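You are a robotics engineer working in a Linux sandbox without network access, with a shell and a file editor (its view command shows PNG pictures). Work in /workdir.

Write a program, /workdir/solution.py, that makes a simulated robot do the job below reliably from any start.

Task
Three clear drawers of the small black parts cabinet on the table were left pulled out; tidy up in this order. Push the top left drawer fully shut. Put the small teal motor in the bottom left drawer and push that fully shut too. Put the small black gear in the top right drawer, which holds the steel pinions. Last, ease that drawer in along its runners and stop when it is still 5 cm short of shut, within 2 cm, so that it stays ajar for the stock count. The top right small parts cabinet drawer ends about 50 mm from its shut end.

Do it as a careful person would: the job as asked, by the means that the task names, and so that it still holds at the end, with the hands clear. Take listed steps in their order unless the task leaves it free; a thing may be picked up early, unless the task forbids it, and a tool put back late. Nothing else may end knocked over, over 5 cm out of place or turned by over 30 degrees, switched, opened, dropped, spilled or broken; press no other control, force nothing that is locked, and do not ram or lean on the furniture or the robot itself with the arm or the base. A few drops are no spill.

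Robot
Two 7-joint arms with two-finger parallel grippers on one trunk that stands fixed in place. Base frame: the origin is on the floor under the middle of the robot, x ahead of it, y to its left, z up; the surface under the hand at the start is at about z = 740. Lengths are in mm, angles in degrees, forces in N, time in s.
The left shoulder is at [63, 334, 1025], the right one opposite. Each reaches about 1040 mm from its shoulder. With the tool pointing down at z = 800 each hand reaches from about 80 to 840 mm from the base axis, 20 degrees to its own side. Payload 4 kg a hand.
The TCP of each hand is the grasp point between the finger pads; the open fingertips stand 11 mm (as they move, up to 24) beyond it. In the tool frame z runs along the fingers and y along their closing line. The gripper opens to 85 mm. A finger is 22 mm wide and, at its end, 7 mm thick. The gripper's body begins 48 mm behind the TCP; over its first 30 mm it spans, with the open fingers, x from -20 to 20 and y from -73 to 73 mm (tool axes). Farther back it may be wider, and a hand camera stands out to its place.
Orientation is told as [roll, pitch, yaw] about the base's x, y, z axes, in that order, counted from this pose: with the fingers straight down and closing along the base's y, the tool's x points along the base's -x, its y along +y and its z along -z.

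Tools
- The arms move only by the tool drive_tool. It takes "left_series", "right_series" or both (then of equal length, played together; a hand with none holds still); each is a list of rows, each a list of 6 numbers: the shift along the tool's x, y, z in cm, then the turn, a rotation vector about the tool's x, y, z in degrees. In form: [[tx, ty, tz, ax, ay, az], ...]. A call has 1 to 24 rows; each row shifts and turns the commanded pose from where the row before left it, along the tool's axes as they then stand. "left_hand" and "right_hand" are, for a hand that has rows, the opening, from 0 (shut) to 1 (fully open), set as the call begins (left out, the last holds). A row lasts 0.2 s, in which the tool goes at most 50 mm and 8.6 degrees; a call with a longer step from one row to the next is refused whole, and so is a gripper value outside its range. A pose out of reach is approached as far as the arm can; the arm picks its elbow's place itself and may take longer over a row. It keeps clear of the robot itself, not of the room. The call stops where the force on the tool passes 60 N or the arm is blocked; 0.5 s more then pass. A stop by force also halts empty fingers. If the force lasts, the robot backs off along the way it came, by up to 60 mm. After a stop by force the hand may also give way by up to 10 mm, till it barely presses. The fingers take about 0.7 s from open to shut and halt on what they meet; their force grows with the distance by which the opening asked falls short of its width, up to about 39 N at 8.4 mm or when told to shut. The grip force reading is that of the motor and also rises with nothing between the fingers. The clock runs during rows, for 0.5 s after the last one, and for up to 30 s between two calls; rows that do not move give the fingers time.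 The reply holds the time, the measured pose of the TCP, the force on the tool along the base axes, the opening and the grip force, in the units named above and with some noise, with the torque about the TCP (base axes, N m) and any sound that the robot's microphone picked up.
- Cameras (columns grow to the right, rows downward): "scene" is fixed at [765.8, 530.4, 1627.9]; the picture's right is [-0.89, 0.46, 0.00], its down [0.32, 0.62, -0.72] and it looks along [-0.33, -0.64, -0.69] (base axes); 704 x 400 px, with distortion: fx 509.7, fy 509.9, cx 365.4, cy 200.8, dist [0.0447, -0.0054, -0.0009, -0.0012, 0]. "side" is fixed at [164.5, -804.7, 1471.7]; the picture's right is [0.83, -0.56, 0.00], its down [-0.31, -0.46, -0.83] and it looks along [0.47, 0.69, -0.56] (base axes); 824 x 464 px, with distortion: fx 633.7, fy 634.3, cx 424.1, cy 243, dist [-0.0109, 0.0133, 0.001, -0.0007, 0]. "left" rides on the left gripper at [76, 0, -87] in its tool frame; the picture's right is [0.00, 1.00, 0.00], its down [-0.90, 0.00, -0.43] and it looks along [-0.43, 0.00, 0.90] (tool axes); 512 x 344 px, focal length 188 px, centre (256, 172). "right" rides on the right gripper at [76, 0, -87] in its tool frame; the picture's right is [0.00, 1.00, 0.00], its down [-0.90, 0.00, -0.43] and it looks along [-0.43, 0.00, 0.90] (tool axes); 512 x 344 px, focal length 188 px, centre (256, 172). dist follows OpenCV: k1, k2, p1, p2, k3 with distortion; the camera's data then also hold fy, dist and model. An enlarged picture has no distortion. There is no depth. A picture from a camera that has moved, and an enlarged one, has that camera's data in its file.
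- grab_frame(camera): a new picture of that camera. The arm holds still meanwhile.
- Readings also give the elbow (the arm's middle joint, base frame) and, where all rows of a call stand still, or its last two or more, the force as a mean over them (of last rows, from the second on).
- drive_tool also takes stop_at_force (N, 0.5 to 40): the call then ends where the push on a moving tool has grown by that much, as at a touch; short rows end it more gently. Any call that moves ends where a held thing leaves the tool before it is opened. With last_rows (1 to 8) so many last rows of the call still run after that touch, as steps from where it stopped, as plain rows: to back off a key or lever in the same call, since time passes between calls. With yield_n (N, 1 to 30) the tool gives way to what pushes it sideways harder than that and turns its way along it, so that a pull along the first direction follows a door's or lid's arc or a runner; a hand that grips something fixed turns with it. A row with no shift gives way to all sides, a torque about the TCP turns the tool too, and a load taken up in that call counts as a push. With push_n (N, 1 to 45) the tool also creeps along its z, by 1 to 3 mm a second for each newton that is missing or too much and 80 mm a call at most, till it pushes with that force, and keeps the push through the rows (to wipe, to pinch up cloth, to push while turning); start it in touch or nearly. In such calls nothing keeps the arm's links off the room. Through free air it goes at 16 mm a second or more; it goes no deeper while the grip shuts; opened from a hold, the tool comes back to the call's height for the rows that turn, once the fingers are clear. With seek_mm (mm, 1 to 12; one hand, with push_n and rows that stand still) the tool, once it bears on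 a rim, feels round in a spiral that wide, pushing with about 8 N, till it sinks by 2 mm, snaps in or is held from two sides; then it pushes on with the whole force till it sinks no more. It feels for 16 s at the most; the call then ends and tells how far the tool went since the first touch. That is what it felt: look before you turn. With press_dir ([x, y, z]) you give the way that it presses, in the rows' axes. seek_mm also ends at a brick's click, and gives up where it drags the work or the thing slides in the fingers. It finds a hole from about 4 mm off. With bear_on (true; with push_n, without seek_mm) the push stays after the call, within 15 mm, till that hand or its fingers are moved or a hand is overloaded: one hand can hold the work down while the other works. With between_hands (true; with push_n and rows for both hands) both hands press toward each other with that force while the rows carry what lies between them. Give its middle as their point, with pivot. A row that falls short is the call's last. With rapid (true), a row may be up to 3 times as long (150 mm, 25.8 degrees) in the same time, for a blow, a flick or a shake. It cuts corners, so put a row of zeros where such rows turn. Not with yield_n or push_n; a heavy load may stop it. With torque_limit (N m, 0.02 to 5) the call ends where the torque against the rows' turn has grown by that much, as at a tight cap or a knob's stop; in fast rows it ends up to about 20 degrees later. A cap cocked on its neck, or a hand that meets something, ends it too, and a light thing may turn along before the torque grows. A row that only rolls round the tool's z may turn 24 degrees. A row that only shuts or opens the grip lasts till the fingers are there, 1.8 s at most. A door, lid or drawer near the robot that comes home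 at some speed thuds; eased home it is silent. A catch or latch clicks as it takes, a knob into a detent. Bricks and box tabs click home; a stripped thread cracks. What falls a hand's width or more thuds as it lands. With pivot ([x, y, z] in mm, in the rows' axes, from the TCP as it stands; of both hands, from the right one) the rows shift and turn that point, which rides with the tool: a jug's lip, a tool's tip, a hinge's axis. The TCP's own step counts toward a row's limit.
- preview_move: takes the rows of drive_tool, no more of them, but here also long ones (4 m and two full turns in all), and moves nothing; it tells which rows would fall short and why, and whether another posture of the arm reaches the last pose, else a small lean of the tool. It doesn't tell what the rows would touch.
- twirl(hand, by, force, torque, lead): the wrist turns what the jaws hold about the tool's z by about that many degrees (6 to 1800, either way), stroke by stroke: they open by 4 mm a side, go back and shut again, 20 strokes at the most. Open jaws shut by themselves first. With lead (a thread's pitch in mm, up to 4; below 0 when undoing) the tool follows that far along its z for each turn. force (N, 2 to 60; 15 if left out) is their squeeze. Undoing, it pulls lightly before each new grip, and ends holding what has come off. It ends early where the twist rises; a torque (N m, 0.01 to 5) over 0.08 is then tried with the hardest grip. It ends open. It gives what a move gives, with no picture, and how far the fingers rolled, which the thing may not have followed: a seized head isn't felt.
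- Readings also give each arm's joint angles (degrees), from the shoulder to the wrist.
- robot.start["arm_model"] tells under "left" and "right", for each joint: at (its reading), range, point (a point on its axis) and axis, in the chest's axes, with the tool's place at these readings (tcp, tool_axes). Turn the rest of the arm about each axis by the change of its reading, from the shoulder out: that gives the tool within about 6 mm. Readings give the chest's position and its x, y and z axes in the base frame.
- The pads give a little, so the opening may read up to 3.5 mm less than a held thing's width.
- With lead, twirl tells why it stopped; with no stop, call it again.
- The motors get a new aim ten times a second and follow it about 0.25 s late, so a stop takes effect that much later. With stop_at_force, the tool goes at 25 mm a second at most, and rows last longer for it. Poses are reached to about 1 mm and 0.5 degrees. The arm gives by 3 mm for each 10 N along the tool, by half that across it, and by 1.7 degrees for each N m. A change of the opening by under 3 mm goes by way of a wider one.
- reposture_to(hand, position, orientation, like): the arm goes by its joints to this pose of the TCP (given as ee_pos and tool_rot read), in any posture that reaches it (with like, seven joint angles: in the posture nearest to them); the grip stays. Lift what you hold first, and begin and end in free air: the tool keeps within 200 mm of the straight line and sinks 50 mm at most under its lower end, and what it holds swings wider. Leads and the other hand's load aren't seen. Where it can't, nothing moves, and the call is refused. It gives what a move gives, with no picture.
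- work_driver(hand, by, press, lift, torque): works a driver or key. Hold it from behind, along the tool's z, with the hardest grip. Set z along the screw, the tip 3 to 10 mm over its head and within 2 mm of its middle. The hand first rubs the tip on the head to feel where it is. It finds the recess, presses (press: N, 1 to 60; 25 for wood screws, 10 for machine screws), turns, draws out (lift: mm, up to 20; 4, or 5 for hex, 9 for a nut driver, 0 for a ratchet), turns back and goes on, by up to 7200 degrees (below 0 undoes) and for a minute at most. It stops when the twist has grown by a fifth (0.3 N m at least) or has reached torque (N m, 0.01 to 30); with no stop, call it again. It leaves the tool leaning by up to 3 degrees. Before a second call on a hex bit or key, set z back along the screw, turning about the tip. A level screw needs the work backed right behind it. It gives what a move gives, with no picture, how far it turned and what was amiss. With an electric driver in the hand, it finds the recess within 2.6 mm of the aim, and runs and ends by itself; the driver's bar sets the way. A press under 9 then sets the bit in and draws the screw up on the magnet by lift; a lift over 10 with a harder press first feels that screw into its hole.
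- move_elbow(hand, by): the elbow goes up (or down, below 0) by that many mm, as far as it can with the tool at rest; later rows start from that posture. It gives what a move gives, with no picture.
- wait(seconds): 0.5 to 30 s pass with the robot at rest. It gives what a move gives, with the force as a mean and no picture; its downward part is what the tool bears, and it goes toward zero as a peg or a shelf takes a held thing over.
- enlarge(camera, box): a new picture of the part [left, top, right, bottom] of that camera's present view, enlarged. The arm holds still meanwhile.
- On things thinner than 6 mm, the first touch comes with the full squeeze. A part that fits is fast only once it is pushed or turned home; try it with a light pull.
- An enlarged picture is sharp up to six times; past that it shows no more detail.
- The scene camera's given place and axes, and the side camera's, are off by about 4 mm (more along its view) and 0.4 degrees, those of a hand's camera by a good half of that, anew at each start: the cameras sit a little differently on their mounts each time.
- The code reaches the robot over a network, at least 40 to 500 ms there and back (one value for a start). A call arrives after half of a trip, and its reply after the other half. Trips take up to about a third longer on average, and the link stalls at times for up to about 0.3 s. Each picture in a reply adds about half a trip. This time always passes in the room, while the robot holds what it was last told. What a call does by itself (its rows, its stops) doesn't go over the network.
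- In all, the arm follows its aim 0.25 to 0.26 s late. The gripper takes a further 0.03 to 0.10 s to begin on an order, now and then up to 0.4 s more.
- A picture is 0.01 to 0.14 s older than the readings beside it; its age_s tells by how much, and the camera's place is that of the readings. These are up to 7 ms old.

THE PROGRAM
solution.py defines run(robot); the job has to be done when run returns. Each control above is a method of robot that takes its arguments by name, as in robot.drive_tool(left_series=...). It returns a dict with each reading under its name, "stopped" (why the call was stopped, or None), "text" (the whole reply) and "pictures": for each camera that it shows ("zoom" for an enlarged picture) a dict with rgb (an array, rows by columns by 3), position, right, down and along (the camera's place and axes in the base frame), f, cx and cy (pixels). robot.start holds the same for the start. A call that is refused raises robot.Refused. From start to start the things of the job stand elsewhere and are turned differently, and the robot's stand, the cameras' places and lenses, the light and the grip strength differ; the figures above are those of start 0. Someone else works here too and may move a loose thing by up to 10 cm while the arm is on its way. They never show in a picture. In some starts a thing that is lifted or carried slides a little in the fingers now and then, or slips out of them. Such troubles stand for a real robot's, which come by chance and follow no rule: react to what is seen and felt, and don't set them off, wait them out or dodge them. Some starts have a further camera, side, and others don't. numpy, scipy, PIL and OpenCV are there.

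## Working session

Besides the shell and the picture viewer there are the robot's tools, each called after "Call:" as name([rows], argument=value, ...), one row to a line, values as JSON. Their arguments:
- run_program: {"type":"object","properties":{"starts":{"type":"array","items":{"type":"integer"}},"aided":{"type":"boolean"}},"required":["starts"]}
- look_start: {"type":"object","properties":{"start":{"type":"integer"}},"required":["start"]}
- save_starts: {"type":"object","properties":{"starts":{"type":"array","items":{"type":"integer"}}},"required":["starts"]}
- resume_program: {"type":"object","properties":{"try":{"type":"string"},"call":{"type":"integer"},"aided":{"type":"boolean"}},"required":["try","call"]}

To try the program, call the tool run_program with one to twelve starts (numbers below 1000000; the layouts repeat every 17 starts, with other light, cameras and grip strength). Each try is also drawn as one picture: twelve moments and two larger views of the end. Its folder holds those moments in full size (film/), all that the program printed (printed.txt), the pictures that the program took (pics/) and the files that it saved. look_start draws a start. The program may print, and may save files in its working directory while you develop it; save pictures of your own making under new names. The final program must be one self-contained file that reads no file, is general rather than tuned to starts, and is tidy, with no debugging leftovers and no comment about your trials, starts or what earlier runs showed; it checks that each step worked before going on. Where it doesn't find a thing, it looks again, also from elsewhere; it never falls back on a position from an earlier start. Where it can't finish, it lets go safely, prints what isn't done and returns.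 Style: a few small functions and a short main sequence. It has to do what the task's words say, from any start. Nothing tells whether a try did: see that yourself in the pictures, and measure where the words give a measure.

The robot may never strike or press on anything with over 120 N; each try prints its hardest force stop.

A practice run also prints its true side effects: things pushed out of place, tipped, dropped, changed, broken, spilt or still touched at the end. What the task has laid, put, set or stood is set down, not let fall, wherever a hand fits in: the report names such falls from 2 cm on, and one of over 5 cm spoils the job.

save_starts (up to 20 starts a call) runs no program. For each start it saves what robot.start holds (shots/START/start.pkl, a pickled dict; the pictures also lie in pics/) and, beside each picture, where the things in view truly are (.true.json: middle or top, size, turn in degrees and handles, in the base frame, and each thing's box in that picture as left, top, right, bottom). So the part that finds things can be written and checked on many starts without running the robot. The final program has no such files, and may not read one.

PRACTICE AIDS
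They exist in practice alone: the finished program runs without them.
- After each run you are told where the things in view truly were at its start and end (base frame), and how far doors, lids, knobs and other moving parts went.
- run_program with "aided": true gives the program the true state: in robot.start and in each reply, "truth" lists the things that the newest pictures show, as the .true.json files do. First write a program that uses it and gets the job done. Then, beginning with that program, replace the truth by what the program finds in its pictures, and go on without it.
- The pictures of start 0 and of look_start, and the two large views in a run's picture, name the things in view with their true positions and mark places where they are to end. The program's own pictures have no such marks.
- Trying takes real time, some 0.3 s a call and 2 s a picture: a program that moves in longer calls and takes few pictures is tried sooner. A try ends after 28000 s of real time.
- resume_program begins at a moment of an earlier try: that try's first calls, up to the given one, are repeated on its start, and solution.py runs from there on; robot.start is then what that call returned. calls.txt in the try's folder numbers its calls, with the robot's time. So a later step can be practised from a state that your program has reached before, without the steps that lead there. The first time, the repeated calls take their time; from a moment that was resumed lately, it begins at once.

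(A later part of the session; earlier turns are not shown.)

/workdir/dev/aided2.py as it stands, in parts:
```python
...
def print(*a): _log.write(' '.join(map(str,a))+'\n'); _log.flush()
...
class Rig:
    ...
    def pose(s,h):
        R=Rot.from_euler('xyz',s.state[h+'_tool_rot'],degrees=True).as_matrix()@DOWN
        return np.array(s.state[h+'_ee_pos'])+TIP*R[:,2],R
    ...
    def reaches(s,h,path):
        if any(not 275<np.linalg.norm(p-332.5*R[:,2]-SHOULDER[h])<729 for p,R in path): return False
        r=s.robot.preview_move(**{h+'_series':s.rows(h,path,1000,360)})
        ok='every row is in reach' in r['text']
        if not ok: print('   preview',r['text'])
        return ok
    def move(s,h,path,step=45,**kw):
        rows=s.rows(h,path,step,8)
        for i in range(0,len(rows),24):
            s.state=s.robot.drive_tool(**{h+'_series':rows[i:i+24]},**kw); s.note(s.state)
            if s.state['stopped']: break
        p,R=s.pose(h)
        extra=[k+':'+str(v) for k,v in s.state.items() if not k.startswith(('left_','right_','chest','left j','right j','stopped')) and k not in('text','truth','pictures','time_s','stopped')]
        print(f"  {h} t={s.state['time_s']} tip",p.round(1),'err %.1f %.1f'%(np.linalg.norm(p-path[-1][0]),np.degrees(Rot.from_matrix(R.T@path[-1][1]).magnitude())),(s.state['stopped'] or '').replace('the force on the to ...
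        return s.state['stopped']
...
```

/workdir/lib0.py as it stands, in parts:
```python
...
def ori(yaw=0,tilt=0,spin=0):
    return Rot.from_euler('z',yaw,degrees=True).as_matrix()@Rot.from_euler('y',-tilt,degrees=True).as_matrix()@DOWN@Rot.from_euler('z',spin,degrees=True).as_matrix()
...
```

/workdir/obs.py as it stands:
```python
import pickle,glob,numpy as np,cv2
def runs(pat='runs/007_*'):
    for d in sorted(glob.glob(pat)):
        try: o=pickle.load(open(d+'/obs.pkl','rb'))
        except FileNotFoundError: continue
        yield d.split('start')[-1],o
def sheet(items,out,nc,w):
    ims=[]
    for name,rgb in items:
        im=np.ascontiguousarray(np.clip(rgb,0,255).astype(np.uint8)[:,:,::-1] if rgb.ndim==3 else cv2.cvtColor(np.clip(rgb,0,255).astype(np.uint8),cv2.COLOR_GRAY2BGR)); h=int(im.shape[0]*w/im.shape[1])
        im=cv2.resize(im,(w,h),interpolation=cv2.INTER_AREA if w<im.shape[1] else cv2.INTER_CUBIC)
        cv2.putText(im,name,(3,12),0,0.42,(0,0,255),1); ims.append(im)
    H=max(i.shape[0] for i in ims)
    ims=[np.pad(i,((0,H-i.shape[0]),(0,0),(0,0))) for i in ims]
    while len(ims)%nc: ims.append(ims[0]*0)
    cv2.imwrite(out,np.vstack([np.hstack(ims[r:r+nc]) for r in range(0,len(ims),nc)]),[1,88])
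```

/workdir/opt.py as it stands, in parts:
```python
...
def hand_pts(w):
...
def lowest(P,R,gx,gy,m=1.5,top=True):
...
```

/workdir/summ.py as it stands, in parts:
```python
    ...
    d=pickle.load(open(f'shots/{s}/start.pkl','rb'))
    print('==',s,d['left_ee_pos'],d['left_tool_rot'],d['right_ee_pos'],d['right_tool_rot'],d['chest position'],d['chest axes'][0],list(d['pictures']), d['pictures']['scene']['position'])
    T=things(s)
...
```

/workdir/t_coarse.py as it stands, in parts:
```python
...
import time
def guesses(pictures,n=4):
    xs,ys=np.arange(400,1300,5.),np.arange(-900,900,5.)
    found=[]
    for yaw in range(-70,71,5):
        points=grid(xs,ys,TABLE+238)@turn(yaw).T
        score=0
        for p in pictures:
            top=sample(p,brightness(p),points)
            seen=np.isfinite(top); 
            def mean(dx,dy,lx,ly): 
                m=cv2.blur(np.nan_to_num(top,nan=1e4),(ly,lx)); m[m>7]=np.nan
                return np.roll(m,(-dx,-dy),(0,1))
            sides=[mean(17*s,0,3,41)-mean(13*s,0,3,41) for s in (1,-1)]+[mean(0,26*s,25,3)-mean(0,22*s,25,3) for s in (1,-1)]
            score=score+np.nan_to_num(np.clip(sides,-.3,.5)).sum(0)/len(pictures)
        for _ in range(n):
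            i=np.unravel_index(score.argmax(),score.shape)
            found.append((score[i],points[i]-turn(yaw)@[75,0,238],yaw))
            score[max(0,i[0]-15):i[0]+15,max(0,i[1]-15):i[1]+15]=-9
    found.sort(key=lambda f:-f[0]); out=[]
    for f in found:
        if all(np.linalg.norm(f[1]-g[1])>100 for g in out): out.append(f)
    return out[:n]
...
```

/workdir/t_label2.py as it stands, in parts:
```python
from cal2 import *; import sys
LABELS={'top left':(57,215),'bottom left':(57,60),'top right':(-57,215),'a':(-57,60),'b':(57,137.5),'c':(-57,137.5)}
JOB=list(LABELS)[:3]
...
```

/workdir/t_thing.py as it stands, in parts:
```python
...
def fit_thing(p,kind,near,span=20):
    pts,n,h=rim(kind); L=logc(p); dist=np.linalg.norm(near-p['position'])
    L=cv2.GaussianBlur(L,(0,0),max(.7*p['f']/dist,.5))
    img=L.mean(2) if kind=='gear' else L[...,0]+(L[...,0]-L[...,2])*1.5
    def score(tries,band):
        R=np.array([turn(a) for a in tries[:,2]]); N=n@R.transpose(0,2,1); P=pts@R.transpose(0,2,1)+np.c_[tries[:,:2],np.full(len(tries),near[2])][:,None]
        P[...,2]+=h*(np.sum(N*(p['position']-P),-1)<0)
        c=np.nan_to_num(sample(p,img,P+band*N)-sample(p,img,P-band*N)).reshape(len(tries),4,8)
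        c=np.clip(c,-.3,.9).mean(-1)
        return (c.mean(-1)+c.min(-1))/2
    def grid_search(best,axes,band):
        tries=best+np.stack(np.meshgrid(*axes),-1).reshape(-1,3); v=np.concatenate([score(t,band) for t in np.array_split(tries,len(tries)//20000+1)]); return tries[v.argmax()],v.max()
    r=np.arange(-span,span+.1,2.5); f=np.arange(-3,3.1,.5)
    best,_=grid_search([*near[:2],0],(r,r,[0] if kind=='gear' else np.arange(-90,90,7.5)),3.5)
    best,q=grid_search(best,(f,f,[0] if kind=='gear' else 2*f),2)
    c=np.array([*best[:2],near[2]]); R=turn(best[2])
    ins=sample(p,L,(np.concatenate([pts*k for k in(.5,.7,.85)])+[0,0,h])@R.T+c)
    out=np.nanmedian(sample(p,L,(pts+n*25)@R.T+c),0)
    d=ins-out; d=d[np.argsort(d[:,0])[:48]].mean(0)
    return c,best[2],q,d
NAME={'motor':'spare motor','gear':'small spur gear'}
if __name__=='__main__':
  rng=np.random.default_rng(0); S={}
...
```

```bash
cd /workdir; cat > dev/main.py <<'E'
"""Tidy the small parts cabinet: stow the motor and the gear, shut two drawers, leave one ajar.

Lengths are in mm and angles in degrees. A pose is the point between the fingertips with the
tool's axes. The cabinet's frame starts on the table under the middle of its front, with x into
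the cabinet and y to the left.
"""
from collections import namedtuple
from itertools import product

import cv2
import numpy as np
from scipy.spatial.transform import Rotation

UP = np.array([0, 0, 1.0])
TABLE = 740
CLEAR = 1130  # fingertips this high pass over everything on and beside the table
TIP, WRIST = 23, 332.5  # from the TCP to the fingertips, and from those back to the wrist
OPEN = 85
TOOL_DOWN = np.diag([-1.0, 1, -1])
HAND_CAMERA = {'position': np.array([76, 0, -87.0]), 'right': np.array([0, 1.0, 0]),
               'down': np.array([-0.902, 0, -0.431]), 'along': np.array([-0.431, 0, 0.902])}

Drawer = namedtuple('Drawer', 'name y floor')
TOP_LEFT, TOP_RIGHT = Drawer('top left', 57, 166), Drawer('top right', -57, 166)
BOTTOM_LEFT = Drawer('bottom left', 57, 12)
PULLED_OUT = (TOP_LEFT, BOTTOM_LEFT, TOP_RIGHT)
LEFT_SHUT = (Drawer('middle left', 57, 89), Drawer('middle right', -57, 89),
             Drawer('bottom right', -57, 12))
CABINET_TOP, CABINET_DEPTH = 238, 150
LABEL_UP, LIP_UP, LIP_OUT = 48.5, 34.5, 17  # over a drawer's floor, and before its front
AJAR = 50

# teal: how much bluer than red it looks; low: the height of the fingertips when they grip it
Thing = namedtuple('Thing', 'name length width height teal low')
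MOTOR, GEAR = Thing('motor', 58, 38, 33, 0.3, 14), Thing('gear', 38, 38, 13, 0, 4)
Sighting = namedtuple('Sighting', 'foot yaw picture')


class Setback(Exception):
    """A step did not work; the text tells why."""


# ---------------------------------------------------------------- geometry

def turn(yaw):
    return Rotation.from_euler('z', np.asarray(yaw)[..., None], degrees=True).as_matrix()


def aim(yaw, tilt, spin=0):
    """Tool axes with the camera on top and the fingers leaning from straight down toward yaw."""
    lean = Rotation.from_euler('y', -tilt, degrees=True).as_matrix()
    return turn(yaw) @ lean @ TOOL_DOWN @ turn(180 + spin)


def shifted(pose, offset):
    return pose[0] + offset, pose[1]


def overhead(pose):
    return shifted(pose, max(CLEAR - pose[0][2], 0) * UP)


def apart(a, b):
    return np.linalg.norm(np.subtract(a, b))


def grid(xs, ys, z):
    return np.stack(np.broadcast_arrays(np.asarray(xs, float)[:, None], ys, z), -1)


class Cabinet:
    def __init__(self, origin, yaw, openings=None):
        self.origin, self.yaw, self.openings = origin, yaw, openings

    def at(self, x, y, z):
        return self.origin + turn(self.yaw) @ [x, y, z]


# ---------------------------------------------------------------- reading pictures

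def project(picture, points):
    offset = points - picture['position']
    depth = np.maximum(offset @ picture['along'], 1)
    x, y = offset @ picture['right'] / depth, offset @ picture['down'] / depth
    k1, k2, *_ = picture.get('dist', (0, 0))
    r = np.minimum(x * x + y * y, 1)
    scale = picture['f'] * (1 + k1 * r + k2 * r * r)
    return picture['cx'] + scale * x, picture['cy'] + scale * y


def sample(picture, image, points):
    """The image's values at these points of the room; NaN outside the picture."""
    u, v = (np.float32(a).reshape(len(a), -1) for a in project(picture, points))
    values = cv2.remap(image, u, v, cv2.INTER_LINEAR, borderValue=(np.nan,) * 3)
    return values.reshape(points.shape[:-1] + image.shape[2:])


def colours(picture):
    """Logarithms, so that differences don't depend on the light or the camera's colour cast."""
    return np.log(np.float32(picture['rgb']) + 10)


def brightness(picture):
    return colours(picture).mean(2)


def disc(size):
    return cv2.getStructuringElement(cv2.MORPH_ELLIPSE, (max(int(size) | 1, 3),) * 2)


def best_of(score, centre, *steps):
    """The best point of a grid round centre, with its score."""
    tries = centre + np.stack(np.meshgrid(*steps), -1).reshape(-1, len(steps))
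    scores = np.concatenate([score(part) for part in np.array_split(tries, len(tries) // 9999 + 1)])
    return tries[scores.argmax()], scores.max()


def peaks(scores, points, count, spacing):
    """The highest-scoring points, as indices, no two of them nearer than spacing."""
    scores = np.nan_to_num(scores, nan=-1)
    for _ in range(count):
        index = np.unravel_index(scores.argmax(), scores.shape)
        if scores[index] <= 0:
            return
        yield index
        scores[np.linalg.norm(points - points[index], axis=-1) < spacing] = -1


def outline_score(contrast):
    """Contrasts along four sides to one score, which needs every side to show."""
    sides = np.nan_to_num(contrast).mean(-1)
    return (sides.mean(-1) + sides.min(-1)) / 2


def mount_error(picture):
    """How far a hand camera sits off its given place, in its own axes, by the open finger pads."""
    edges = [  # from, to, toward the lighter side, toward the darker side; in the tool's frame
        ((11, 42.5, -24), (11, 42.5, 7), (0, 1, 0), (-1, 0, 0)),
        ((11, 43.5, -26), (11, 48.5, -26), (0, 0, 1), (-1, 0, 0)),
        ((11, 49.5, -24), (11, 49.5, -4), (0, -1, 0), (0, 1, 0)),
        ((-11, 42.5, -22), (-11, 42.5, 5), (-1.5, 0, 0), (1.5, 0, 0)),
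        ((-6, 42.5, 11), (6, 42.5, 11), (0, -1, 0), (0, 1, 0))]
    probes = np.array([[(np.linspace(a, b, 8) + 0.7 * np.array(side)) * [1, finger, 1]
                        for side in sides] for a, b, *sides in edges for finger in (1, -1)])
    grey = np.float32(picture['rgb']).mean(2)

    def score(errors):
        seen = sample({**picture, **HAND_CAMERA}, grey, probes - errors[:, None, None, None])
        contrast = (seen[:, :, 0] - seen[:, :, 1]).mean(-1)
        return (np.clip(contrast, -15, 25) + contrast / 10).mean(-1)

    error, _ = best_of(score, 0, *[np.arange(-12, 12.1)] * 3)
    error, _ = best_of(score, error, *[np.arange(-1.5, 1.6, 0.25)] * 3)
    return [HAND_CAMERA[axis] @ error for axis in ('right', 'down', 'along')]


def dark_top_score(picture, points):
    """How well the cabinet's dark top, centred on each point of a 5 mm grid, fits the picture."""
    plan = np.nan_to_num(sample(picture, brightness(picture), points), nan=1e4)
    score = 0
    for axis, strip, half in ((0, (41, 3), 15), (1, (3, 25), 24)):
        mean = cv2.blur(plan, strip)
        mean[mean > 7] = np.nan
        for side in (1, -1):
            contrast = np.roll(mean, side * (half + 2), axis) - np.roll(mean, side * (half - 2), axis)
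            score += np.nan_to_num(np.clip(contrast, -0.3, 0.5))
    return score


def cabinet_guesses(pictures):
    yaws = np.arange(-70, 71, 5)
    plan = grid(np.arange(400, 1300, 5), np.arange(-900, 900, 5), TABLE + CABINET_TOP)
    tops = np.array([plan @ turn(yaw).T for yaw in yaws])
    scores = np.array([sum(dark_top_score(p, top) for p in pictures) for top in tops])
    return [Cabinet(tops[i] - turn(yaws[i[0]]) @ [CABINET_DEPTH / 2, 0, CABINET_TOP], yaws[i[0]])
            for i in peaks(scores, tops, 3, 100)]


def label_scores(picture, image, middles, yaw, band):
    """How much brighter than its surroundings a drawer's label would be at each of the middles."""
    def border(grow):
        sides = [np.linspace((0, -27, s * (7 + grow)), (0, 27, s * (7 + grow)), 8) for s in (1, -1)]
        ends = [np.linspace((0, s * (31 + grow), -4), (0, s * (31 + grow), 4), 8) for s in (1, -1)]
        return sample(picture, image, middles[..., None, None, :] + (sides + ends) @ turn(yaw).T)
    return outline_score(border(-band) - border(band))


def read_labels(picture, cabinet):
    """Fit the cabinet and its drawers' openings to the labels; also tell how clearly each shows."""
    pixels_per_mm = picture['f'] / apart(cabinet.origin, picture['position'])
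    blank = cv2.morphologyEx(brightness(picture), cv2.MORPH_CLOSE, disc(3.5 * pixels_per_mm))
    for step, band in ((2, 2.2), (0.5, 1)):
        xs, ys, fits = np.arange(-150, 30, step), step * np.arange(-12, 13), []
        for yaw in cabinet.yaw + step * np.arange(-4, 5):
            scores = {d: label_scores(picture, blank, cabinet.origin + grid(
                xs, ys + d.y, d.floor + LABEL_UP) @ turn(yaw).T, yaw, band)
                for d in PULLED_OUT + LEFT_SHUT}
            front = sum(np.maximum(scores[d], 0) for d in LEFT_SHUT) * (abs(xs) <= 12 * step)[:, None]
            total = front + sum(scores[d].max(0) for d in PULLED_OUT)
            i, j = np.unravel_index(total.argmax(), total.shape)
            openings = {d: xs[i] - xs[scores[d][:, j].argmax()] for d in PULLED_OUT}
            clarity = {'front': front[i, j], **{d: scores[d][:, j].max() for d in PULLED_OUT}}
            origin = cabinet.origin + turn(yaw) @ [xs[i], ys[j], 0]
            fits.append((total[i, j], Cabinet(origin, yaw, openings), clarity))
        _, cabinet, clarity = max(fits, key=lambda fit: fit[0])
    return cabinet, clarity


def shade(thing, image):
    """One value for each colour, which is lower on the thing than on what it lies on."""
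    return image[..., 0] + 5 * thing.teal * (image[..., 0] - image[..., 2])


def has_colour(thing, difference, slack=0.0):
    """Whether this is the thing's colour, as a difference from what it lies on."""
    red, green, blue = np.moveaxis(difference, -1, 0)
    if thing.teal:
        return (0.1 - slack < green - red) & (green - red < 0.5) & (blue - green > 0.04 - slack)
    return (green < -0.6 + slack) & (abs(green - red) < 0.13) & (abs(blue - green) < 0.15)


def likely_spots(picture, thing):
    """Places on the table that show a patch of about the thing's size and colour."""
    points = grid(np.arange(150, 1050, 4), np.arange(-900, 900, 4), TABLE + thing.height / 2)
    plan = cv2.GaussianBlur(sample(picture, colours(picture), points), (0, 0), 2)
    ring = (turn(np.arange(0, 360, 30)) @ [(thing.length + thing.height + 35) / 8, 0, 0])[:, :2]
    around = np.array([np.roll(plan, step, (0, 1)) for step in ring.round().astype(int)])
    scores = np.sort(shade(thing, around), 0)[2] - shade(thing, plan) - 0.25
    scores *= has_colour(thing, plan - np.median(around, 0), slack=0.06)
    return [points[i] - thing.height / 2 * UP for i in peaks(scores, points, 4, 40)]


def rim(thing):
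    """Points round the thing's foot and their outward directions, as four sides of eight."""
    if thing.length == thing.width:
        outward = turn(np.arange(32) * 360 / 32)[:, :, 0].reshape(4, 8, 3)
        return outward * thing.width / 2, outward
    sides = turn([0, 90, 180, 270])[:, None]
    points = sides[..., 0] + sides[..., 1] * np.linspace(-0.75, 0.75, 8)[:, None]
    return points * [thing.length / 2, thing.width / 2, 0], sides[..., 0].repeat(8, 1)


def recognise(picture, thing, near, span=25):
    """Fit the thing's outline within span of a point on the surface it would lie on; or None."""
    pixels_per_mm = picture['f'] / apart(near, picture['position'])
    image = cv2.GaussianBlur(colours(picture), (0, 0), max(0.7 * pixels_per_mm, 0.5))
    shades, (edge, outward) = shade(thing, image), rim(thing)

    def score(tries, band):
        axes = turn(tries[:, 2]).swapaxes(1, 2)[:, None]
        points, out = edge @ axes + (tries * [1, 1, 0] + near[2] * UP)[:, None, None], outward @ axes
        points[..., 2] += thing.height * (np.sum(out * (picture['position'] - points), -1) < 0)
        outside, inside = (sample(picture, shades, points + b * out) for b in (band, -band))
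        return outline_score(np.clip(outside - inside, -0.3, 0.9))

    wide, fine = np.arange(-span, span + 1, 2.5), np.arange(-3, 3.1, 0.5)
    yaws = [0] if thing.length == thing.width else np.arange(-90, 90, 7.5)
    fit, _ = best_of(lambda tries: score(tries, 3.5), near * [1, 1, 0], wide, wide, yaws)
    fit, clarity = best_of(lambda tries: score(tries, 2), fit, fine, fine, 2 * fine)
    foot, axes = np.array([*fit[:2], near[2]]), turn(fit[2]).T
    top = np.concatenate([edge * k for k in (0.5, 0.7, 0.85)]) + thing.height * UP
    own, around = (sample(picture, image, points @ axes + foot).reshape(-1, 3)
                   for points in (top, edge + 25 * outward))
    darker_half = own[np.argsort(own[:, 0])[:len(own) // 2]].mean(0)
    if clarity > (0.22 if thing.teal else 0.4) and has_colour(thing, darker_half - np.nanmedian(around, 0)):
        return Sighting(foot, fit[2], picture)
    return None


def clutter(seen, azimuth):
    """How much there is to see where the open fingers would come down on either side."""
    patch = grid(np.arange(-16, 17, 2), np.r_[-74:-33:2, 34:75:2], 0) @ turn(azimuth).T + seen.foot
    return np.nanstd(sample(seen.picture, brightness(seen.picture), patch))


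def free_spot(picture, cabinet, drawer):
    """Of the places in the drawer that the hand fits into, the one farthest from the parts there."""
    xs, ys = np.arange(-100, 20), np.arange(-70, 71)
    plan = grid(xs, ys + drawer.y, drawer.floor + 10) @ turn(cabinet.yaw).T + cabinet.origin
    floor = cv2.blur(np.nan_to_num(sample(picture, brightness(picture), plan), nan=4), (3, 3))
    dark = np.uint8(cv2.morphologyEx(floor, cv2.MORPH_BLACKHAT, disc(29)) > 0.2)
    parts = cv2.morphologyEx(dark, cv2.MORPH_OPEN, disc(10))
    room = np.minimum(cv2.distanceTransform(1 - parts, cv2.DIST_L2, 5), 27) - abs(ys) / 20
    room[(xs < -35) | (xs > -19)], room[:, abs(ys) > 14] = -1, -1
    i, j = np.unravel_index(room.argmax(), room.shape)
    return xs[i], ys[j]


# ---------------------------------------------------------------- the robot

class Camera:
    def __init__(self, robot, name):
        self.robot, self.name, self.error = robot, name, np.zeros(3)

    def corrected(self, picture):
        axes = np.array([picture[axis] for axis in ('right', 'down', 'along')])
        return {**picture, 'position': picture['position'] + self.error @ axes}

    def picture(self):
        return self.corrected(self.robot.grab_frame(camera=self.name)['pictures'][self.name])

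    def close_up(self, point, radius, picture=None):
        """An enlarged picture of what lies within radius of the point, or else the whole one."""
        picture = picture or self.picture()
        middle, size = np.array(project(picture, point)), picture['rgb'].shape[1::-1]
        half = picture['f'] * radius / max((point - picture['position']) @ picture['along'], 1)
        low, high = np.clip([middle - half, middle + half], 0, size).astype(int)
        if min(high - low) < 16:
            return picture
        reply = self.robot.enlarge(camera=self.name, box=[*low.tolist(), *high.tolist()])
        return self.corrected(reply['pictures']['zoom'])


class Arm:
    def __init__(self, robot, hand):
        self.robot, self.hand, self.camera = robot, hand, Camera(robot, hand)
        self.side = 1 if hand == 'left' else -1
        self.shoulder = np.add(robot.start['chest position'], [63, 334 * self.side, 0])
        self.reply, self.way_back, self.parked = robot.start, [], False

    def pose(self):
        axes = Rotation.from_euler('xyz', self.reply[self.hand + '_tool_rot'], degrees=True)
        axes = axes.as_matrix() @ TOOL_DOWN
        return self.reply[self.hand + '_ee_pos'] + TIP * axes[:, 2], axes

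    def gap(self):
        return self.reply[self.hand + '_finger_gap']

    def rows(self, path, step, twist):
        rows, tcps = [], [(tip - TIP * axes[:, 2], axes) for tip, axes in [self.pose(), *path]]
        for (start, axes), (end, end_axes) in zip(tcps, tcps[1:]):
            spin = Rotation.from_matrix(axes.T @ end_axes).as_rotvec(degrees=True)
            n = int(max(apart(start, end) / step, np.linalg.norm(spin) / twist)) + 1
            for i in range(n):
                now = axes @ Rotation.from_rotvec(spin * i / n, degrees=True).as_matrix()
                rows.append((np.r_[(end - start) @ now / 10, spin] / n).tolist())
        return rows

    def reaches(self, path):
        if not all(275 < apart(tip - WRIST * axes[:, 2], self.shoulder) < 729 for tip, axes in path):
            return False
        reply = self.robot.preview_move(**{self.hand + '_series': self.rows(path, 1000, 360)})
        return 'every row is in reach' in reply['text']

    def drive(self, path, step=45, **options):
        """Follow the path; tell why that stopped early, if it did."""
        rows, self.parked = self.rows(path, step, 8), False
        for i in range(0, len(rows), 24):
            self.reply = self.robot.drive_tool(**{self.hand + '_series': rows[i:i + 24]}, **options)
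            if self.reply['stopped']:
                break
        return self.reply['stopped']

    def go(self, *path, step=45):
        """Follow a path through free air."""
        stopped = self.drive(path, step)
        if stopped or apart(self.pose()[0], path[-1][0]) > 15:
            raise Setback(f'the {self.hand} hand did not get there ({stopped})')

    def enter(self, pose, step=30):
        """Go where the hand has to come out the same way."""
        self.way_back.insert(0, self.pose())
        self.go(pose, step=step)

    def feel(self, pose, step, force):
        """Creep toward the pose till something touches; tell how far short of it that left the hand."""
        self.way_back.insert(0, self.pose())
        self.drive([pose], step, stop_at_force=force)
        return apart(self.pose()[0], pose[0])

    def grip(self, gap):
        self.reply = self.robot.drive_tool(
            **{self.hand + '_series': [[0] * 6], self.hand + '_hand': min(gap / OPEN, 1)})

    def back_out(self):
        path, self.way_back = self.way_back, []
        if path and self.drive(path[:1], step=12):
            self.drive(path[:1], step=12)
        if path[1:]:
            self.drive(path[1:], step=25)

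    def park(self):
        """Come out and up, open the hand and rest it high up on its own side, looking down."""
        if self.parked:
            return
        self.back_out()
        if self.pose()[0][2] < CLEAR - 20 and self.drive([overhead(self.pose())]):
            self.drive([overhead(self.pose())])
        self.grip(OPEN)
        self.reply = self.robot.reposture_to(hand=self.hand, position=[380, 370 * self.side, 1250],
                                             orientation=[0, 0, 180], like=[0, 5, 0, 65, 0, 110, 0])
        self.parked = True


class Rig:
    def __init__(self, robot):
        self.arms = [Arm(robot, 'left'), Arm(robot, 'right')]
        fixed = [Camera(robot, name) for name in ('scene', 'side') if name in robot.start['pictures']]
        self.cameras = [arm.camera for arm in self.arms] + fixed

    def park(self):
        for arm in self.arms:
            arm.park()

    def nearest(self, point):
        return sorted(self.arms, key=lambda arm: apart(arm.shoulder, point))

    def look_out(self, x, y, inward, tilt):
        """Hold both hands high over the table, each on its own side."""
        for arm in self.arms:
            arm.go((np.array([x, y * arm.side, 1270]), aim(-inward * arm.side, tilt)))

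    def calibrate(self):
        self.park()
        for arm in self.arms:
            arm.camera.error = np.array(mount_error(arm.camera.picture()))

    def close_up(self, views, point, radius):
        """An enlarged picture from the first of these arms and poses that is in reach."""
        for arm, pose in views:
            if arm.reaches([overhead(pose), pose]):
                arm.go(overhead(pose), pose)
                picture = arm.camera.close_up(point, radius)
                arm.park()
                return picture
        raise Setback('no hand gets a view of the cabinet')


# ---------------------------------------------------------------- looking

def inspect(rig, cabinet):
    """The cabinet's place and its drawers' openings, as seen from right in front of it."""
    for back, high in ((350, 350), (375, 330), (330, 380)):
        views = [(arm, aim(cabinet.yaw + 14 * side, 35, -90 * side))
                 for arm in rig.nearest(cabinet.origin) for side in (-arm.side, arm.side)]
        views = [(arm, (cabinet.at(-back, 0, high) - axes @ [76, 0, -110], axes)) for arm, axes in views]
        seen, clarity = read_labels(rig.close_up(views, cabinet.at(-60, 0, 150), 145), cabinet)
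        if min(clarity.values()) > 0.12:
            return seen
    raise Setback("the drawers' labels can't be made out")


def find_cabinet(rig):
    for lookout in ((500, 330, 15, 55), (450, 250, -10, 60), (400, 200, 25, 70)):
        rig.look_out(*lookout)
        pictures = [camera.picture() for camera in rig.cameras]
        for guess, (camera, picture) in product(cabinet_guesses(pictures), zip(rig.cameras, pictures)):
            _, clarity = read_labels(camera.close_up(guess.at(-50, 0, 140), 180, picture), guess)
            if min(clarity[TOP_LEFT], clarity[TOP_RIGHT]) > 0.17:
                rig.park()
                return inspect(rig, guess)
    raise Setback("the cabinet can't be found")


def find(rig, thing):
    """Where the thing lies on the table, once two viewpoints agree on it."""
    earlier = []
    for lookout in (None, (520, 220, 10, 25), (480, 330, -25, 35), (560, 200, 35, 10)):
        if lookout:
            rig.look_out(*lookout)
        for camera in rig.cameras[:2] if lookout else rig.cameras:
            picture, here = camera.picture(), []
            for spot in likely_spots(picture, thing):
                seen = recognise(camera.close_up(spot, 85, picture), thing, spot)
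                agreeing = [other for other in earlier if seen and apart(seen.foot, other.foot) < 20]
                if agreeing:
                    rig.park()
                    return min(seen, *agreeing, key=lambda s: apart(s.foot, s.picture['position']))
                here += [seen] if seen else []
            earlier += here
    raise Setback(f"the {thing.name} can't be found")


def look_into(rig, cabinet, drawer):
    tip = cabinet.at(-150, drawer.y, CABINET_TOP + 70)
    views = [(arm, (tip, aim(cabinet.yaw, tilt))) for tilt in (30, 42, 55) for arm in rig.nearest(tip)]
    return rig.close_up(views, cabinet.at(-50, drawer.y, drawer.floor), 80)


# ---------------------------------------------------------------- doing

def push_once(rig, cabinet, drawer, goal):
    """Push on the drawer's lip with shut fingers; tell whether its catch clicked."""
    y = drawer.y + (12 if drawer == TOP_LEFT else 0)  # keeps the hand off the open drawer beside it
    z, now = drawer.floor + LIP_UP, cabinet.openings[drawer]
    leans = ((0, 55), (0, 50), (0, 62), (-20, 55), (20, 55))
    for arm, (yaw, tilt) in product(rig.nearest(cabinet.at(0, y, z)), leans):
        def at(opening, above=0):
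            return cabinet.at(-LIP_OUT - opening, y, z + above), aim(cabinet.yaw + yaw, tilt)
        if arm.reaches([overhead(at(190)), at(now + 30, 60), at(now + 15), at(goal - 6)]):
            break
    else:
        raise Setback(f'no hand reaches the {drawer.name} drawer')
    arm.grip(0)
    arm.go(overhead(at(190)))
    arm.enter(at(now + 30, 60), step=45)
    arm.enter(at(now + 15), step=20)
    if arm.feel(at(min(goal + 10, now)), step=5, force=6) < 5:
        arm.feel(at(goal or -6), step=1.5, force=6)
    clicked = 'click' in str(arm.reply.get('heard'))
    if clicked and not goal:
        inward = turn(cabinet.yaw)[:, 0]
        cabinet.origin = cabinet.origin + inward * np.clip((arm.pose()[0] - at(0)[0]) @ inward, -6, 6)
    arm.way_back = [at(goal + 25), at(goal + 60, 30), overhead(at(190))]
    arm.park()
    return clicked


def push(rig, cabinet, drawer, goal):
    """Push the drawer in till it is seen to be open by goal."""
    for _ in range(3):
        clicked = push_once(rig, cabinet, drawer, goal)
        cabinet.openings = inspect(rig, cabinet).openings
        left = cabinet.openings[drawer] - goal
        if left < (8 if goal or clicked else 2):
            break
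    if not -17 < left < (17 if goal else 8):
        raise Setback(f'the {drawer.name} drawer is open by {left + goal:.0f} mm')


def holding_pose(foot, thing, axes):
    """The pose at which the pads' lowest corners are beside a thing that lies at foot."""
    return foot + thing.low * UP + 11 * axes[:, 0], axes


def way_in(cabinet, drawer, thing, spot, tilt):
    """The poses that lower a thing into a drawer: before it, over it, in it and on its floor."""
    x, y, yaw, spin = spot
    axes = aim(cabinet.yaw + yaw, tilt, spin)
    down = holding_pose(cabinet.at(x, drawer.y + y, drawer.floor), thing, axes)
    slant = turn(cabinet.yaw) @ [-0.36 if x > -45 else 0, 0, 1]  # clears the cabinet's front
    over = shifted(down, slant * (94 - thing.low))
    return [shifted(over, turn(cabinet.yaw + yaw) @ [-170, 0, 0]), over, shifted(down, slant * 35), down]


def choose_spot(picture, cabinet, drawer, thing):
    """Where in the drawer the thing goes, with the hand's yaw and spin that fit in there."""
    if thing == MOTOR:
        return -cabinet.openings[drawer] / 2 - 3, -3, -18, 0
    x, y = free_spot(picture, cabinet, drawer)
    return x, y, 0.75 * y, 1.3 * y


def plan_grasp(rig, cabinet, drawer, thing, seen, spot, attempt):
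    """An arm, the tool's axes for the grasp, and the way into the drawer, all in reach."""
    for flatter, tilt, arm in product((8, 16, 30), range(28 if thing == MOTOR else 24, 47, 3),
                                      rig.nearest(seen.foot)):
        path = way_in(cabinet, drawer, thing, spot, tilt)
        toward = np.degrees(np.arctan2(*(seen.foot - arm.shoulder)[1::-1]))
        if thing == MOTOR:
            along = toward + (seen.yaw - toward + 90) % 180 - 90
            azimuths = [along, along + 180]
        else:
            azimuths = toward + np.roll([0, 30, -30, 60, -60, 90, -90], -attempt)
            azimuths = sorted(azimuths, key=lambda azimuth: clutter(seen, azimuth) // 0.12)
        for axes in (aim(azimuth, max(tilt - flatter, 3)) for azimuth in azimuths):
            grasp = holding_pose(seen.foot, thing, axes)
            if arm.reaches([shifted(grasp, 220 * UP), grasp, shifted(grasp, 80 * UP), *path]):
                return arm, axes, path
    raise Setback(f'no hand reaches the {thing.name}')


def holds(arm, thing):
    return thing.width - 9 < arm.gap() < thing.width + 7


def pick(arm, thing, seen, axes):
    """Take the thing, looking again on the way down; return the pose at which it was gripped."""
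    def grasp():
        return holding_pose(seen.foot - 2 * np.cross(axes[:, 1], -UP), thing, axes)

    def look_again(tolerance):
        again = recognise(arm.camera.close_up(seen.foot + 10 * UP, 70), thing, seen.foot)
        if not again or apart(again.foot, seen.foot) > tolerance:
            raise Setback(f'the {thing.name} is not where it was')
        return again

    arm.go(shifted(grasp(), 220 * UP))
    arm.grip(64)
    arm.go(shifted(grasp(), 75 * UP))
    seen = look_again(25)
    if thing == MOTOR:
        heading = np.degrees(np.arctan2(-axes[0, 1], axes[1, 1]))
        axes = turn((seen.yaw - heading + 90) % 180 - 90) @ axes
    arm.go(shifted(grasp(), 55 * UP), step=15)
    if arm.feel(grasp(), step=4, force=5) > thing.height / 3:
        raise Setback(f'something is in the way beside the {thing.name}')
    look_again(8)
    arm.grip(0)
    if not holds(arm, thing):
        arm.grip(64)
        raise Setback(f'the fingers missed the {thing.name}')
    return arm.pose()


def set_down(arm, thing, pose, slack):
    """Lower the thing till it or the hand touches, and let go if that is low enough."""
    if arm.feel(pose, step=2, force=2.5) > slack or not holds(arm, thing):
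        raise Setback(f'the {thing.name} did not get down')
    arm.grip(arm.gap() + 7)
    arm.back_out()


def carry(arm, thing, gripped, path):
    """Take the held thing into the drawer, or failing that back to where it lay."""
    before, over, inside, down = path
    lifted, arm.way_back = shifted(gripped, 80 * UP), []
    try:
        arm.go(lifted, step=20)
        if not holds(arm, thing):
            raise Setback(f'the {thing.name} slipped out')
        arm.go(before, step=30)
        arm.enter(over)
        arm.enter(inside, step=12)
        set_down(arm, thing, down, slack=27)
    except (Setback, arm.robot.Refused):
        arm.back_out()
        if holds(arm, thing):
            arm.drive([lifted, shifted(gripped, 25 * UP)], step=20)
            set_down(arm, thing, gripped, slack=np.inf)
        raise


def put(rig, cabinet, thing, drawer):
    """Bring the thing into the drawer, starting over till it is seen lying there."""
    middle, why = cabinet.at(-cabinet.openings[drawer] / 2, drawer.y, drawer.floor), None
    for attempt in range(9):
        picture = look_into(rig, cabinet, drawer)
        if recognise(picture, thing, middle, span=45):
            return
        if attempt == 8:
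            raise Setback(f'the {thing.name} is not in the {drawer.name} drawer ({why})')
        seen, spot = find(rig, thing), choose_spot(picture, cabinet, drawer, thing)
        arm, axes, path = plan_grasp(rig, cabinet, drawer, thing, seen, spot, attempt)
        try:
            carry(arm, thing, pick(arm, thing, seen, axes), path)
        except Setback as setback:
            why = setback
        arm.park()


def run(robot):
    rig = Rig(robot)
    steps = [('shut the top left drawer', push, TOP_LEFT, 0),
             ('put the motor in the bottom left drawer', put, MOTOR, BOTTOM_LEFT),
             ('shut the bottom left drawer', push, BOTTOM_LEFT, 0),
             ('put the gear in the top right drawer', put, GEAR, TOP_RIGHT),
             ('leave the top right drawer ajar', push, TOP_RIGHT, AJAR)]
    try:
        rig.calibrate()
        cabinet = find_cabinet(rig)
        while steps:
            _, action, *arguments = steps[0]
            action(rig, cabinet, *arguments)
            steps.pop(0)
        print(f'Done; the top right drawer is open by {cabinet.openings[TOP_RIGHT]:.0f} mm.')
    except (Setback, robot.Refused) as reason:
        print(f'Stopped: {reason}. Not done:', '; '.join(step[0] for step in steps))
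        try:
            rig.park()
        except robot.Refused as refusal:
            print(f'The hands stay where they are: {refusal}')
E
cat > t_off.py <<'E'
import sys,time,warnings; sys.path.insert(0,'dev'); warnings.simplefilter('ignore')
from obs import *; from main import *
NAME={MOTOR:'spare motor',GEAR:'small spur gear'}
def cruns(pat='runs/007_*'):
    for s,o in runs(pat):
        cams={}
        for b in o['obs']:
            if b['tag']=='park' and b['cam'] in('left','right'):
                cams[b['cam']]=Camera(None,b['cam']); cams[b['cam']].error=np.array(mount_error(b['pic']))
        for b in o['obs']:
            if b['cam'] in cams: b['pic']=cams[b['cam']].corrected(b['pic'])
        yield s,o
if __name__=='__main__':
  for s,o in cruns():
    c,yaw=o['cab']; t=time.time(); O=o['obs']
    print(s,'zoom axes',np.abs(np.subtract(O[0]['pic']['along'],O[1]['pic']['along'])).max().round(3))
    g=cabinet_guesses([b['pic'] for b in O if b['tag']=='survey'])
    print('  guess',(g[0].origin-c).round(),g[0].yaw,round(time.time()-t,1))
    b=[b for b in O if b['tag']=='zclose'][0]; cab,q=read_labels(b['pic'],g[0]); print('  close',(cab.origin-c).round(1),cab.yaw,list(map(float,cab.openings.values())),np.round(list(q.values()),2))
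    for th,n in NAME.items():
        print('  ',th.name,[(b['cam'],[int(apart(p[:2],b['truth'][n]['centre'][:2])) for p in likely_spots(b['pic'],th)]) for b in O if b['tag']=='park'])
    b=[b for b in O if b['tag']=='zpinions'][0]; print('  spot',free_spot(b['pic'],cab,TOP_RIGHT),recognise(b['pic'],GEAR,cab.at(-55,-57,166),45) is not None)
E
python t_off.py
```

```text
19 zoom axes 0.0Traceback (most recent call last):
  File "/workdir/t_off.py", line 17, in <module>
    g=cabinet_guesses([b['pic'] for b in O if b['tag']=='survey'])
  File "/workdir/dev/main.py", line 173, in cabinet_guesses
    tops = np.array([plan @ turn(yaw).T for yaw in yaws])
                     ~~~~~^~~~~~~~~~~~~
ValueError: operands could not be broadcast together with remapped shapes [original->remapped]: (180,360,3)->(180,newaxis,newaxis) (3,3,1)->(3,newaxis,newaxis)  and requested shape (360,1)
```

```bash
cd /workdir; python - <<'E'
s=open('dev/main.py').read()
s=s.replace("""    return Rotation.from_euler('z', np.asarray(yaw)[..., None], degrees=True).as_matrix()
""","""    return Rotation.from_rotvec(np.multiply.outer(yaw, UP), degrees=True).as_matrix()
""")
open('dev/main.py','w').write(s)
E
python t_off.py
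```

```text
19 zoom axes 0.0
  guess [3. 8. 0.] -5 0.9
  close [0.8 0.  0. ] 0.0 [77.5, 109.5, 109.0] [0.32 0.48 0.26 0.36]
   motor [('left', [20, 25, 279, 215]), ('right', [20, 829, 26, 835]), ('scene', [95, 537, 17, 340]), ('side', [934, 14, 504, 973])]
   gear [('left', [8, 426, 206, 306]), ('right', [3, 911, 893, 205]), ('scene', [5, 485, 204, 617]), ('side', [12, 679, 777, 795])]
  spot (np.int64(-20), np.int64(-8)) False
20 zoom axes 0.0
  guess [5. 5. 0.] 0 0.9
  close [ 1. -1.  0.] 0.0 [77.5, 110.0, 108.5] [0.29 0.36 0.22 0.28]
   motor [('left', [20, 258, 24, 224]), ('right', [12, 29, 224, 271]), ('scene', [6, 683, 639, 369]), ('side', [20, 20, 615, 593])]
   gear [('left', [7, 382, 550, 611]), ('right', [788, 799, 4, 238]), ('scene', [4, 608, 560, 738]), ('side', [2, 564, 245, 635])]
  spot (np.int64(-19), np.int64(-7)) False
21 zoom axes 0.0
  guess [-0. -8.  0.] 5 0.9
  close [ 0.5 -2.6  0. ] -0.5 [78.5, 110.0, 108.0] [0.34 0.46 0.27 0.43]
   motor [('left', [19, 234, 28, 208]), ('right', [8, 201, 238, 38]), ('scene', [18, 21, 303, 229]), ('side', [574, 31, 649, 12])]
   gear [('left', [5, 524, 595, 152]), ('right', [4, 808, 800, 132]), ('scene', [5, 160, 292, 280]), ('side', [15, 143, 543, 820])]
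  spot (np.int64(-19), np.int64(-6)) False
23 zoom axes 0.0
  guess [10. -5.  0.] 0 0.8
  close [ 3.  -0.5  0. ] 0.0 [78.0, 110.0, 109.5] [0.32 0.37 0.24 0.24]
   motor [('left', [17, 26, 183]), ('right', [20, 938, 21, 804]), ('scene', [16, 198, 25, 617]), ('side', [8, 813, 546, 35])]
   gear [('left', [4, 194, 229, 330]), ('right', [5, 721, 734, 218]), ('scene', [5, 411, 192, 620]), ('side', [1, 908, 829, 1015])]
  spot (np.int64(-20), np.int64(-8)) False
24 zoom axes 0.0
  guess [5. 5. 0.] 0 0.8
  close [ 0. -1.  0.] 0.0 [76.5, 109.0, 108.0] [0.31 0.45 0.25 0.37]
   motor [('left', [28, 18]), ('right', [22, 806, 20, 675]), ('scene', [454, 20, 26, 201]), ('side', [120, 231, 18, 319])]
   gear [('left', [376, 15]), ('right', [841, 819, 93, 11]), ('scene', [7, 608, 388, 483]), ('side', [284, 50, 154, 306])]
  spot (np.int64(-19), np.int64(-7)) False
27 zoom axes 0.0
  guess [10. -5.  0.] 0 0.8
  close [-1.5 -0.5  0. ] 0.0 [76.5, 108.5, 108.0] [0.35 0.53 0.25 0.49]
   motor [('left', [18, 426, 26]), ('right', [20, 818, 956, 962]), ('scene', [214, 458, 244, 254]), ('side', [14, 211, 750, 251])]
   gear [('left', [3, 235, 222]), ('right', [9, 767, 783, 185]), ('scene', [269, 272, 546, 673]), ('side', [154, 408, 302, 510])]
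  spot (np.int64(-19), np.int64(-10)) False
30 zoom axes 0.0
  guess [ 5. -5.  0.] 0 0.8
  close [-1.  -1.5  0. ] 0.0 [77.5, 109.0, 107.5] [0.39 0.5  0.31 0.45]
   motor [('left', [13, 28, 403]), ('right', [16, 554, 706, 25]), ('scene', [467, 8, 499, 31]), ('side', [192, 544, 250, 269])]
   gear [('left', [6, 307, 128, 169]), ('right', [2, 779, 774, 135]), ('scene', [7, 424, 665, 579]), ('side', [300, 173, 256, 135])]
  spot (np.int64(-19), np.int64(-9)) False
31 zoom axes 0.0
  guess [ 11. -16.   0.] 5 0.8
  close [2.1 0.3 0. ] 0.0 [79.0, 110.0, 110.0] [0.44 0.53 0.34 0.4 ]
   motor [('left', [14, 691, 721, 588]), ('right', [1108, 1101, 977, 782]), ('scene', [3, 681, 1262, 38]), ('side', [546, 32, 129, 531])]
   gear [('left', [4, 557, 580, 423]), ('right', [319, 402, 358, 451]), ('scene', [16, 871, 638, 629]), ('side', [4, 577, 303, 613])]
  spot (np.int64(-19), np.int64(-9)) False
32 zoom axes 0.0
  guess [  5. -14.   0.] 5 0.8
  close [ 0.3 -0.3  0. ] 0.0 [77.5, 109.5, 108.5] [0.37 0.46 0.24 0.39]
   motor [('left', [16, 28, 324]), ('right', [19, 765, 768, 25]), ('scene', [15, 621, 414, 255]), ('side', [18, 338, 257, 283])]
   gear [('left', [2, 289, 166, 447]), ('right', [2, 730, 718, 145]), ('scene', [4, 287, 152, 441]), ('side', [406, 215, 702, 86])]
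  spot (np.int64(-20), np.int64(-8)) False
33 zoom axes 0.0
  guess [  5. -10.   0.] 0 0.9
  close [ 1.  -2.5  0. ] 0.0 [79.0, 110.0, 108.0] [0.32 0.4  0.28 0.46]
   motor [('left', [810, 17, 28, 125]), ('right', [25, 884, 737, 21]), ('scene', [216, 11, 686, 245]), ('side', [732, 309, 747, 528])]
   gear [('left', [5, 964, 207]), ('right', [716, 1, 187, 719]), ('scene', [3, 202, 375, 304]), ('side', [7, 189, 250, 405])]
  spot (np.int64(-19), np.int64(-6)) False
```

```bash
cd /workdir; cat opt3.py | cut -c1-220 | head -60; wc -l opt*.py lib0.py
```

```text
from opt import *
def oriB(az,t,sp): return ori(az,t,sp+180)
pin=np.array([(-25,27),(-52,32),(-53,0),(-57,-30)])
a=np.radians(np.arange(0,360,15))
Ps={w:hand_pts(w) for w in (39,42)}
def fall(v,w=39,dx=0,dy=0,m=0.5,alpha=28):
    az,t,sp,gx,gy=v
    R=oriB(az,t,sp); G=oriB(0,alpha,0); c=np.array([-11,0,0])+G.T@[2,0,2.5]
    cw=R@c; z=lowest(Ps[w],R,gx-cw[0]+dx,gy-cw[1]+dy,m)
    W=np.array([gx-cw[0],gy-cw[1],z])-332.5*R[:,2]
    return z+cw[2]-6.5,W
for name,S in (('1',(63-930,-197,119)),('12',(63-930,-297,119)),('9',(63-930,203,119)),('880',(63-880,-147,119)),('830',(63-830,3,119))):
  for err in (1.5,3):
    def f(v):
        F=[fall(v,42,dx,dy)[0] for dx,dy in ((0,0),(err,err),(err,-err),(-err,err),(-err,-err))]
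        return .5*(np.mean(F)+max(F))+max(0,34.5-np.linalg.norm(pin-v[3:],axis=1).min())*3+max(0,np.linalg.norm(fall(v)[1]-S)-727)
    best=min((differential_evolution(f,[b,(10,55),s,(-28,0),(-26,0)],seed=1,maxiter=60,popsize=14,polish=False,tol=1e-4) for b,s in (((-50,10),(-70,-20)),((-30,30),(-25,10)))),key=lambda r:r.fun)
    v=best.x
    print(name,err,v.round(),'cost %.1f'%best.fun,'dy:',[round(fall(v,39,0,d)[0]) for d in range(-6,7,2)],'dx:',[round(fall(v,39,d,0)[0]) for d in range(-6,7,2)],flush=True)
  53 opt.py
  43 opt2.py
  19 opt3.py
  29 lib0.py
 144 total
```

```bash
cd /workdir; cat > opt4.py <<'E'
from opt import *
def oriB(az,t,sp): return ori(az,t,sp+180)
P=hand_pts(39)
def fall(az,t,sp,gx,gy,m=0.5):
    R=oriB(az,t,sp); G=oriB(0,t-8,0); c=np.array([-11,0,0])+G.T@[2,0,2.5]
    cw=R@c; z=lowest(P,R,gx-cw[0],gy-cw[1],m)
    return z+cw[2]-6.5
for t in (24,34,45):
  for name,f in (('fixed',lambda y:(-10,-17)),('scaled',lambda y:(.75*y,1.3*y)),('zero',lambda y:(0,0)),('-14,-24',lambda y:(-14,-24)),('0,-17',lambda y:(0,-17))):
    print(t,name,[round(fall(f(y)[0],t,f(y)[1],-20,y)) for y in range(-20,4,2)])
E
python opt4.py
```

```text
24 fixed [57, 57, 57, 57, 57, 57, 57, 57, 57, 57, 57, 57]
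24 scaled [57, 57, 57, 57, 57, 58, 58, 58, 16, 17, 15, 17]
24 zero [51, 51, 21, 20, 19, 18, 18, 18, 18, 17, 15, 17]
24 -14,-24 [57, 57, 57, 57, 57, 57, 57, 57, 57, 57, 57, 57]
24 0,-17 [57, 57, 57, 57, 57, 57, 57, 57, 57, 57, 57, 57]
34 fixed [46, 17, 15, 15, 15, 17, 20, 23, 27, 29, 29, 30]
34 scaled [51, 13, 14, 14, 15, 17, 18, 18, 19, 19, 20, 19]
34 zero [51, 51, 24, 23, 22, 22, 22, 22, 22, 22, 20, 22]
34 -14,-24 [44, 12, 12, 15, 19, 22, 25, 27, 31, 32, 32, 32]
34 0,-17 [53, 53, 53, 53, 53, 53, 53, 53, 53, 53, 53, 53]
45 fixed [45, 19, 20, 22, 26, 28, 31, 34, 36, 37, 37, 37]
45 scaled [41, 24, 24, 24, 24, 25, 24, 25, 26, 27, 26, 27]
45 zero [52, 52, 28, 28, 28, 28, 28, 28, 28, 27, 26, 27]
45 -14,-24 [42, 25, 27, 29, 32, 34, 36, 38, 40, 41, 41, 41]
45 0,-17 [45, 21, 20, 19, 19, 19, 19, 19, 22, 26, 30, 34]
```

```bash
cd /workdir; cat >> opt4.py <<'E'
print()
for t in (24,27,30,33,36,39,42,45):
    print(t,'x -28..-14',[round(fall(-10,t,-17,x,-14)) for x in range(-28,-13,2)],'y -20..-8',[round(fall(-10,t,-17,-22,y)) for y in range(-20,-7,2)],'yaw-6',[round(fall(-6,t,-17,-22,y)) for y in range(-20,-7,2)])
E
python opt4.py | tail -8
```

```text
24 x -28..-14 [14, 14, 14, 14, 57, 57, 63, 63] y -20..-8 [48, 48, 15, 14, 13, 13, 13] yaw-6 [56, 56, 56, 56, 56, 56, 56]
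27 x -28..-14 [14, 14, 14, 14, 56, 56, 62, 62] y -20..-8 [47, 47, 15, 14, 13, 13, 13] yaw-6 [55, 55, 55, 55, 55, 55, 55]
30 x -28..-14 [14, 14, 14, 14, 54, 55, 61, 62] y -20..-8 [47, 47, 15, 14, 14, 14, 17] yaw-6 [47, 17, 15, 14, 14, 14, 14]
33 x -28..-14 [15, 15, 15, 15, 15, 54, 54, 61] y -20..-8 [46, 17, 15, 15, 15, 16, 19] yaw-6 [46, 17, 16, 15, 15, 15, 14]
36 x -28..-14 [15, 15, 15, 15, 15, 52, 52, 60] y -20..-8 [46, 17, 15, 15, 16, 19, 22] yaw-6 [46, 18, 17, 15, 15, 15, 16]
39 x -28..-14 [16, 16, 16, 16, 16, 16, 51, 60] y -20..-8 [45, 17, 16, 16, 19, 21, 25] yaw-6 [45, 18, 17, 16, 16, 16, 20]
42 x -28..-14 [19, 19, 19, 19, 19, 19, 50, 59] y -20..-8 [45, 18, 17, 19, 22, 26, 28] yaw-6 [45, 19, 18, 17, 17, 19, 23]
45 x -28..-14 [22, 22, 22, 22, 22, 22, 22, 49] y -20..-8 [45, 19, 20, 22, 26, 28, 31] yaw-6 [45, 20, 19, 19, 20, 24, 26]
```

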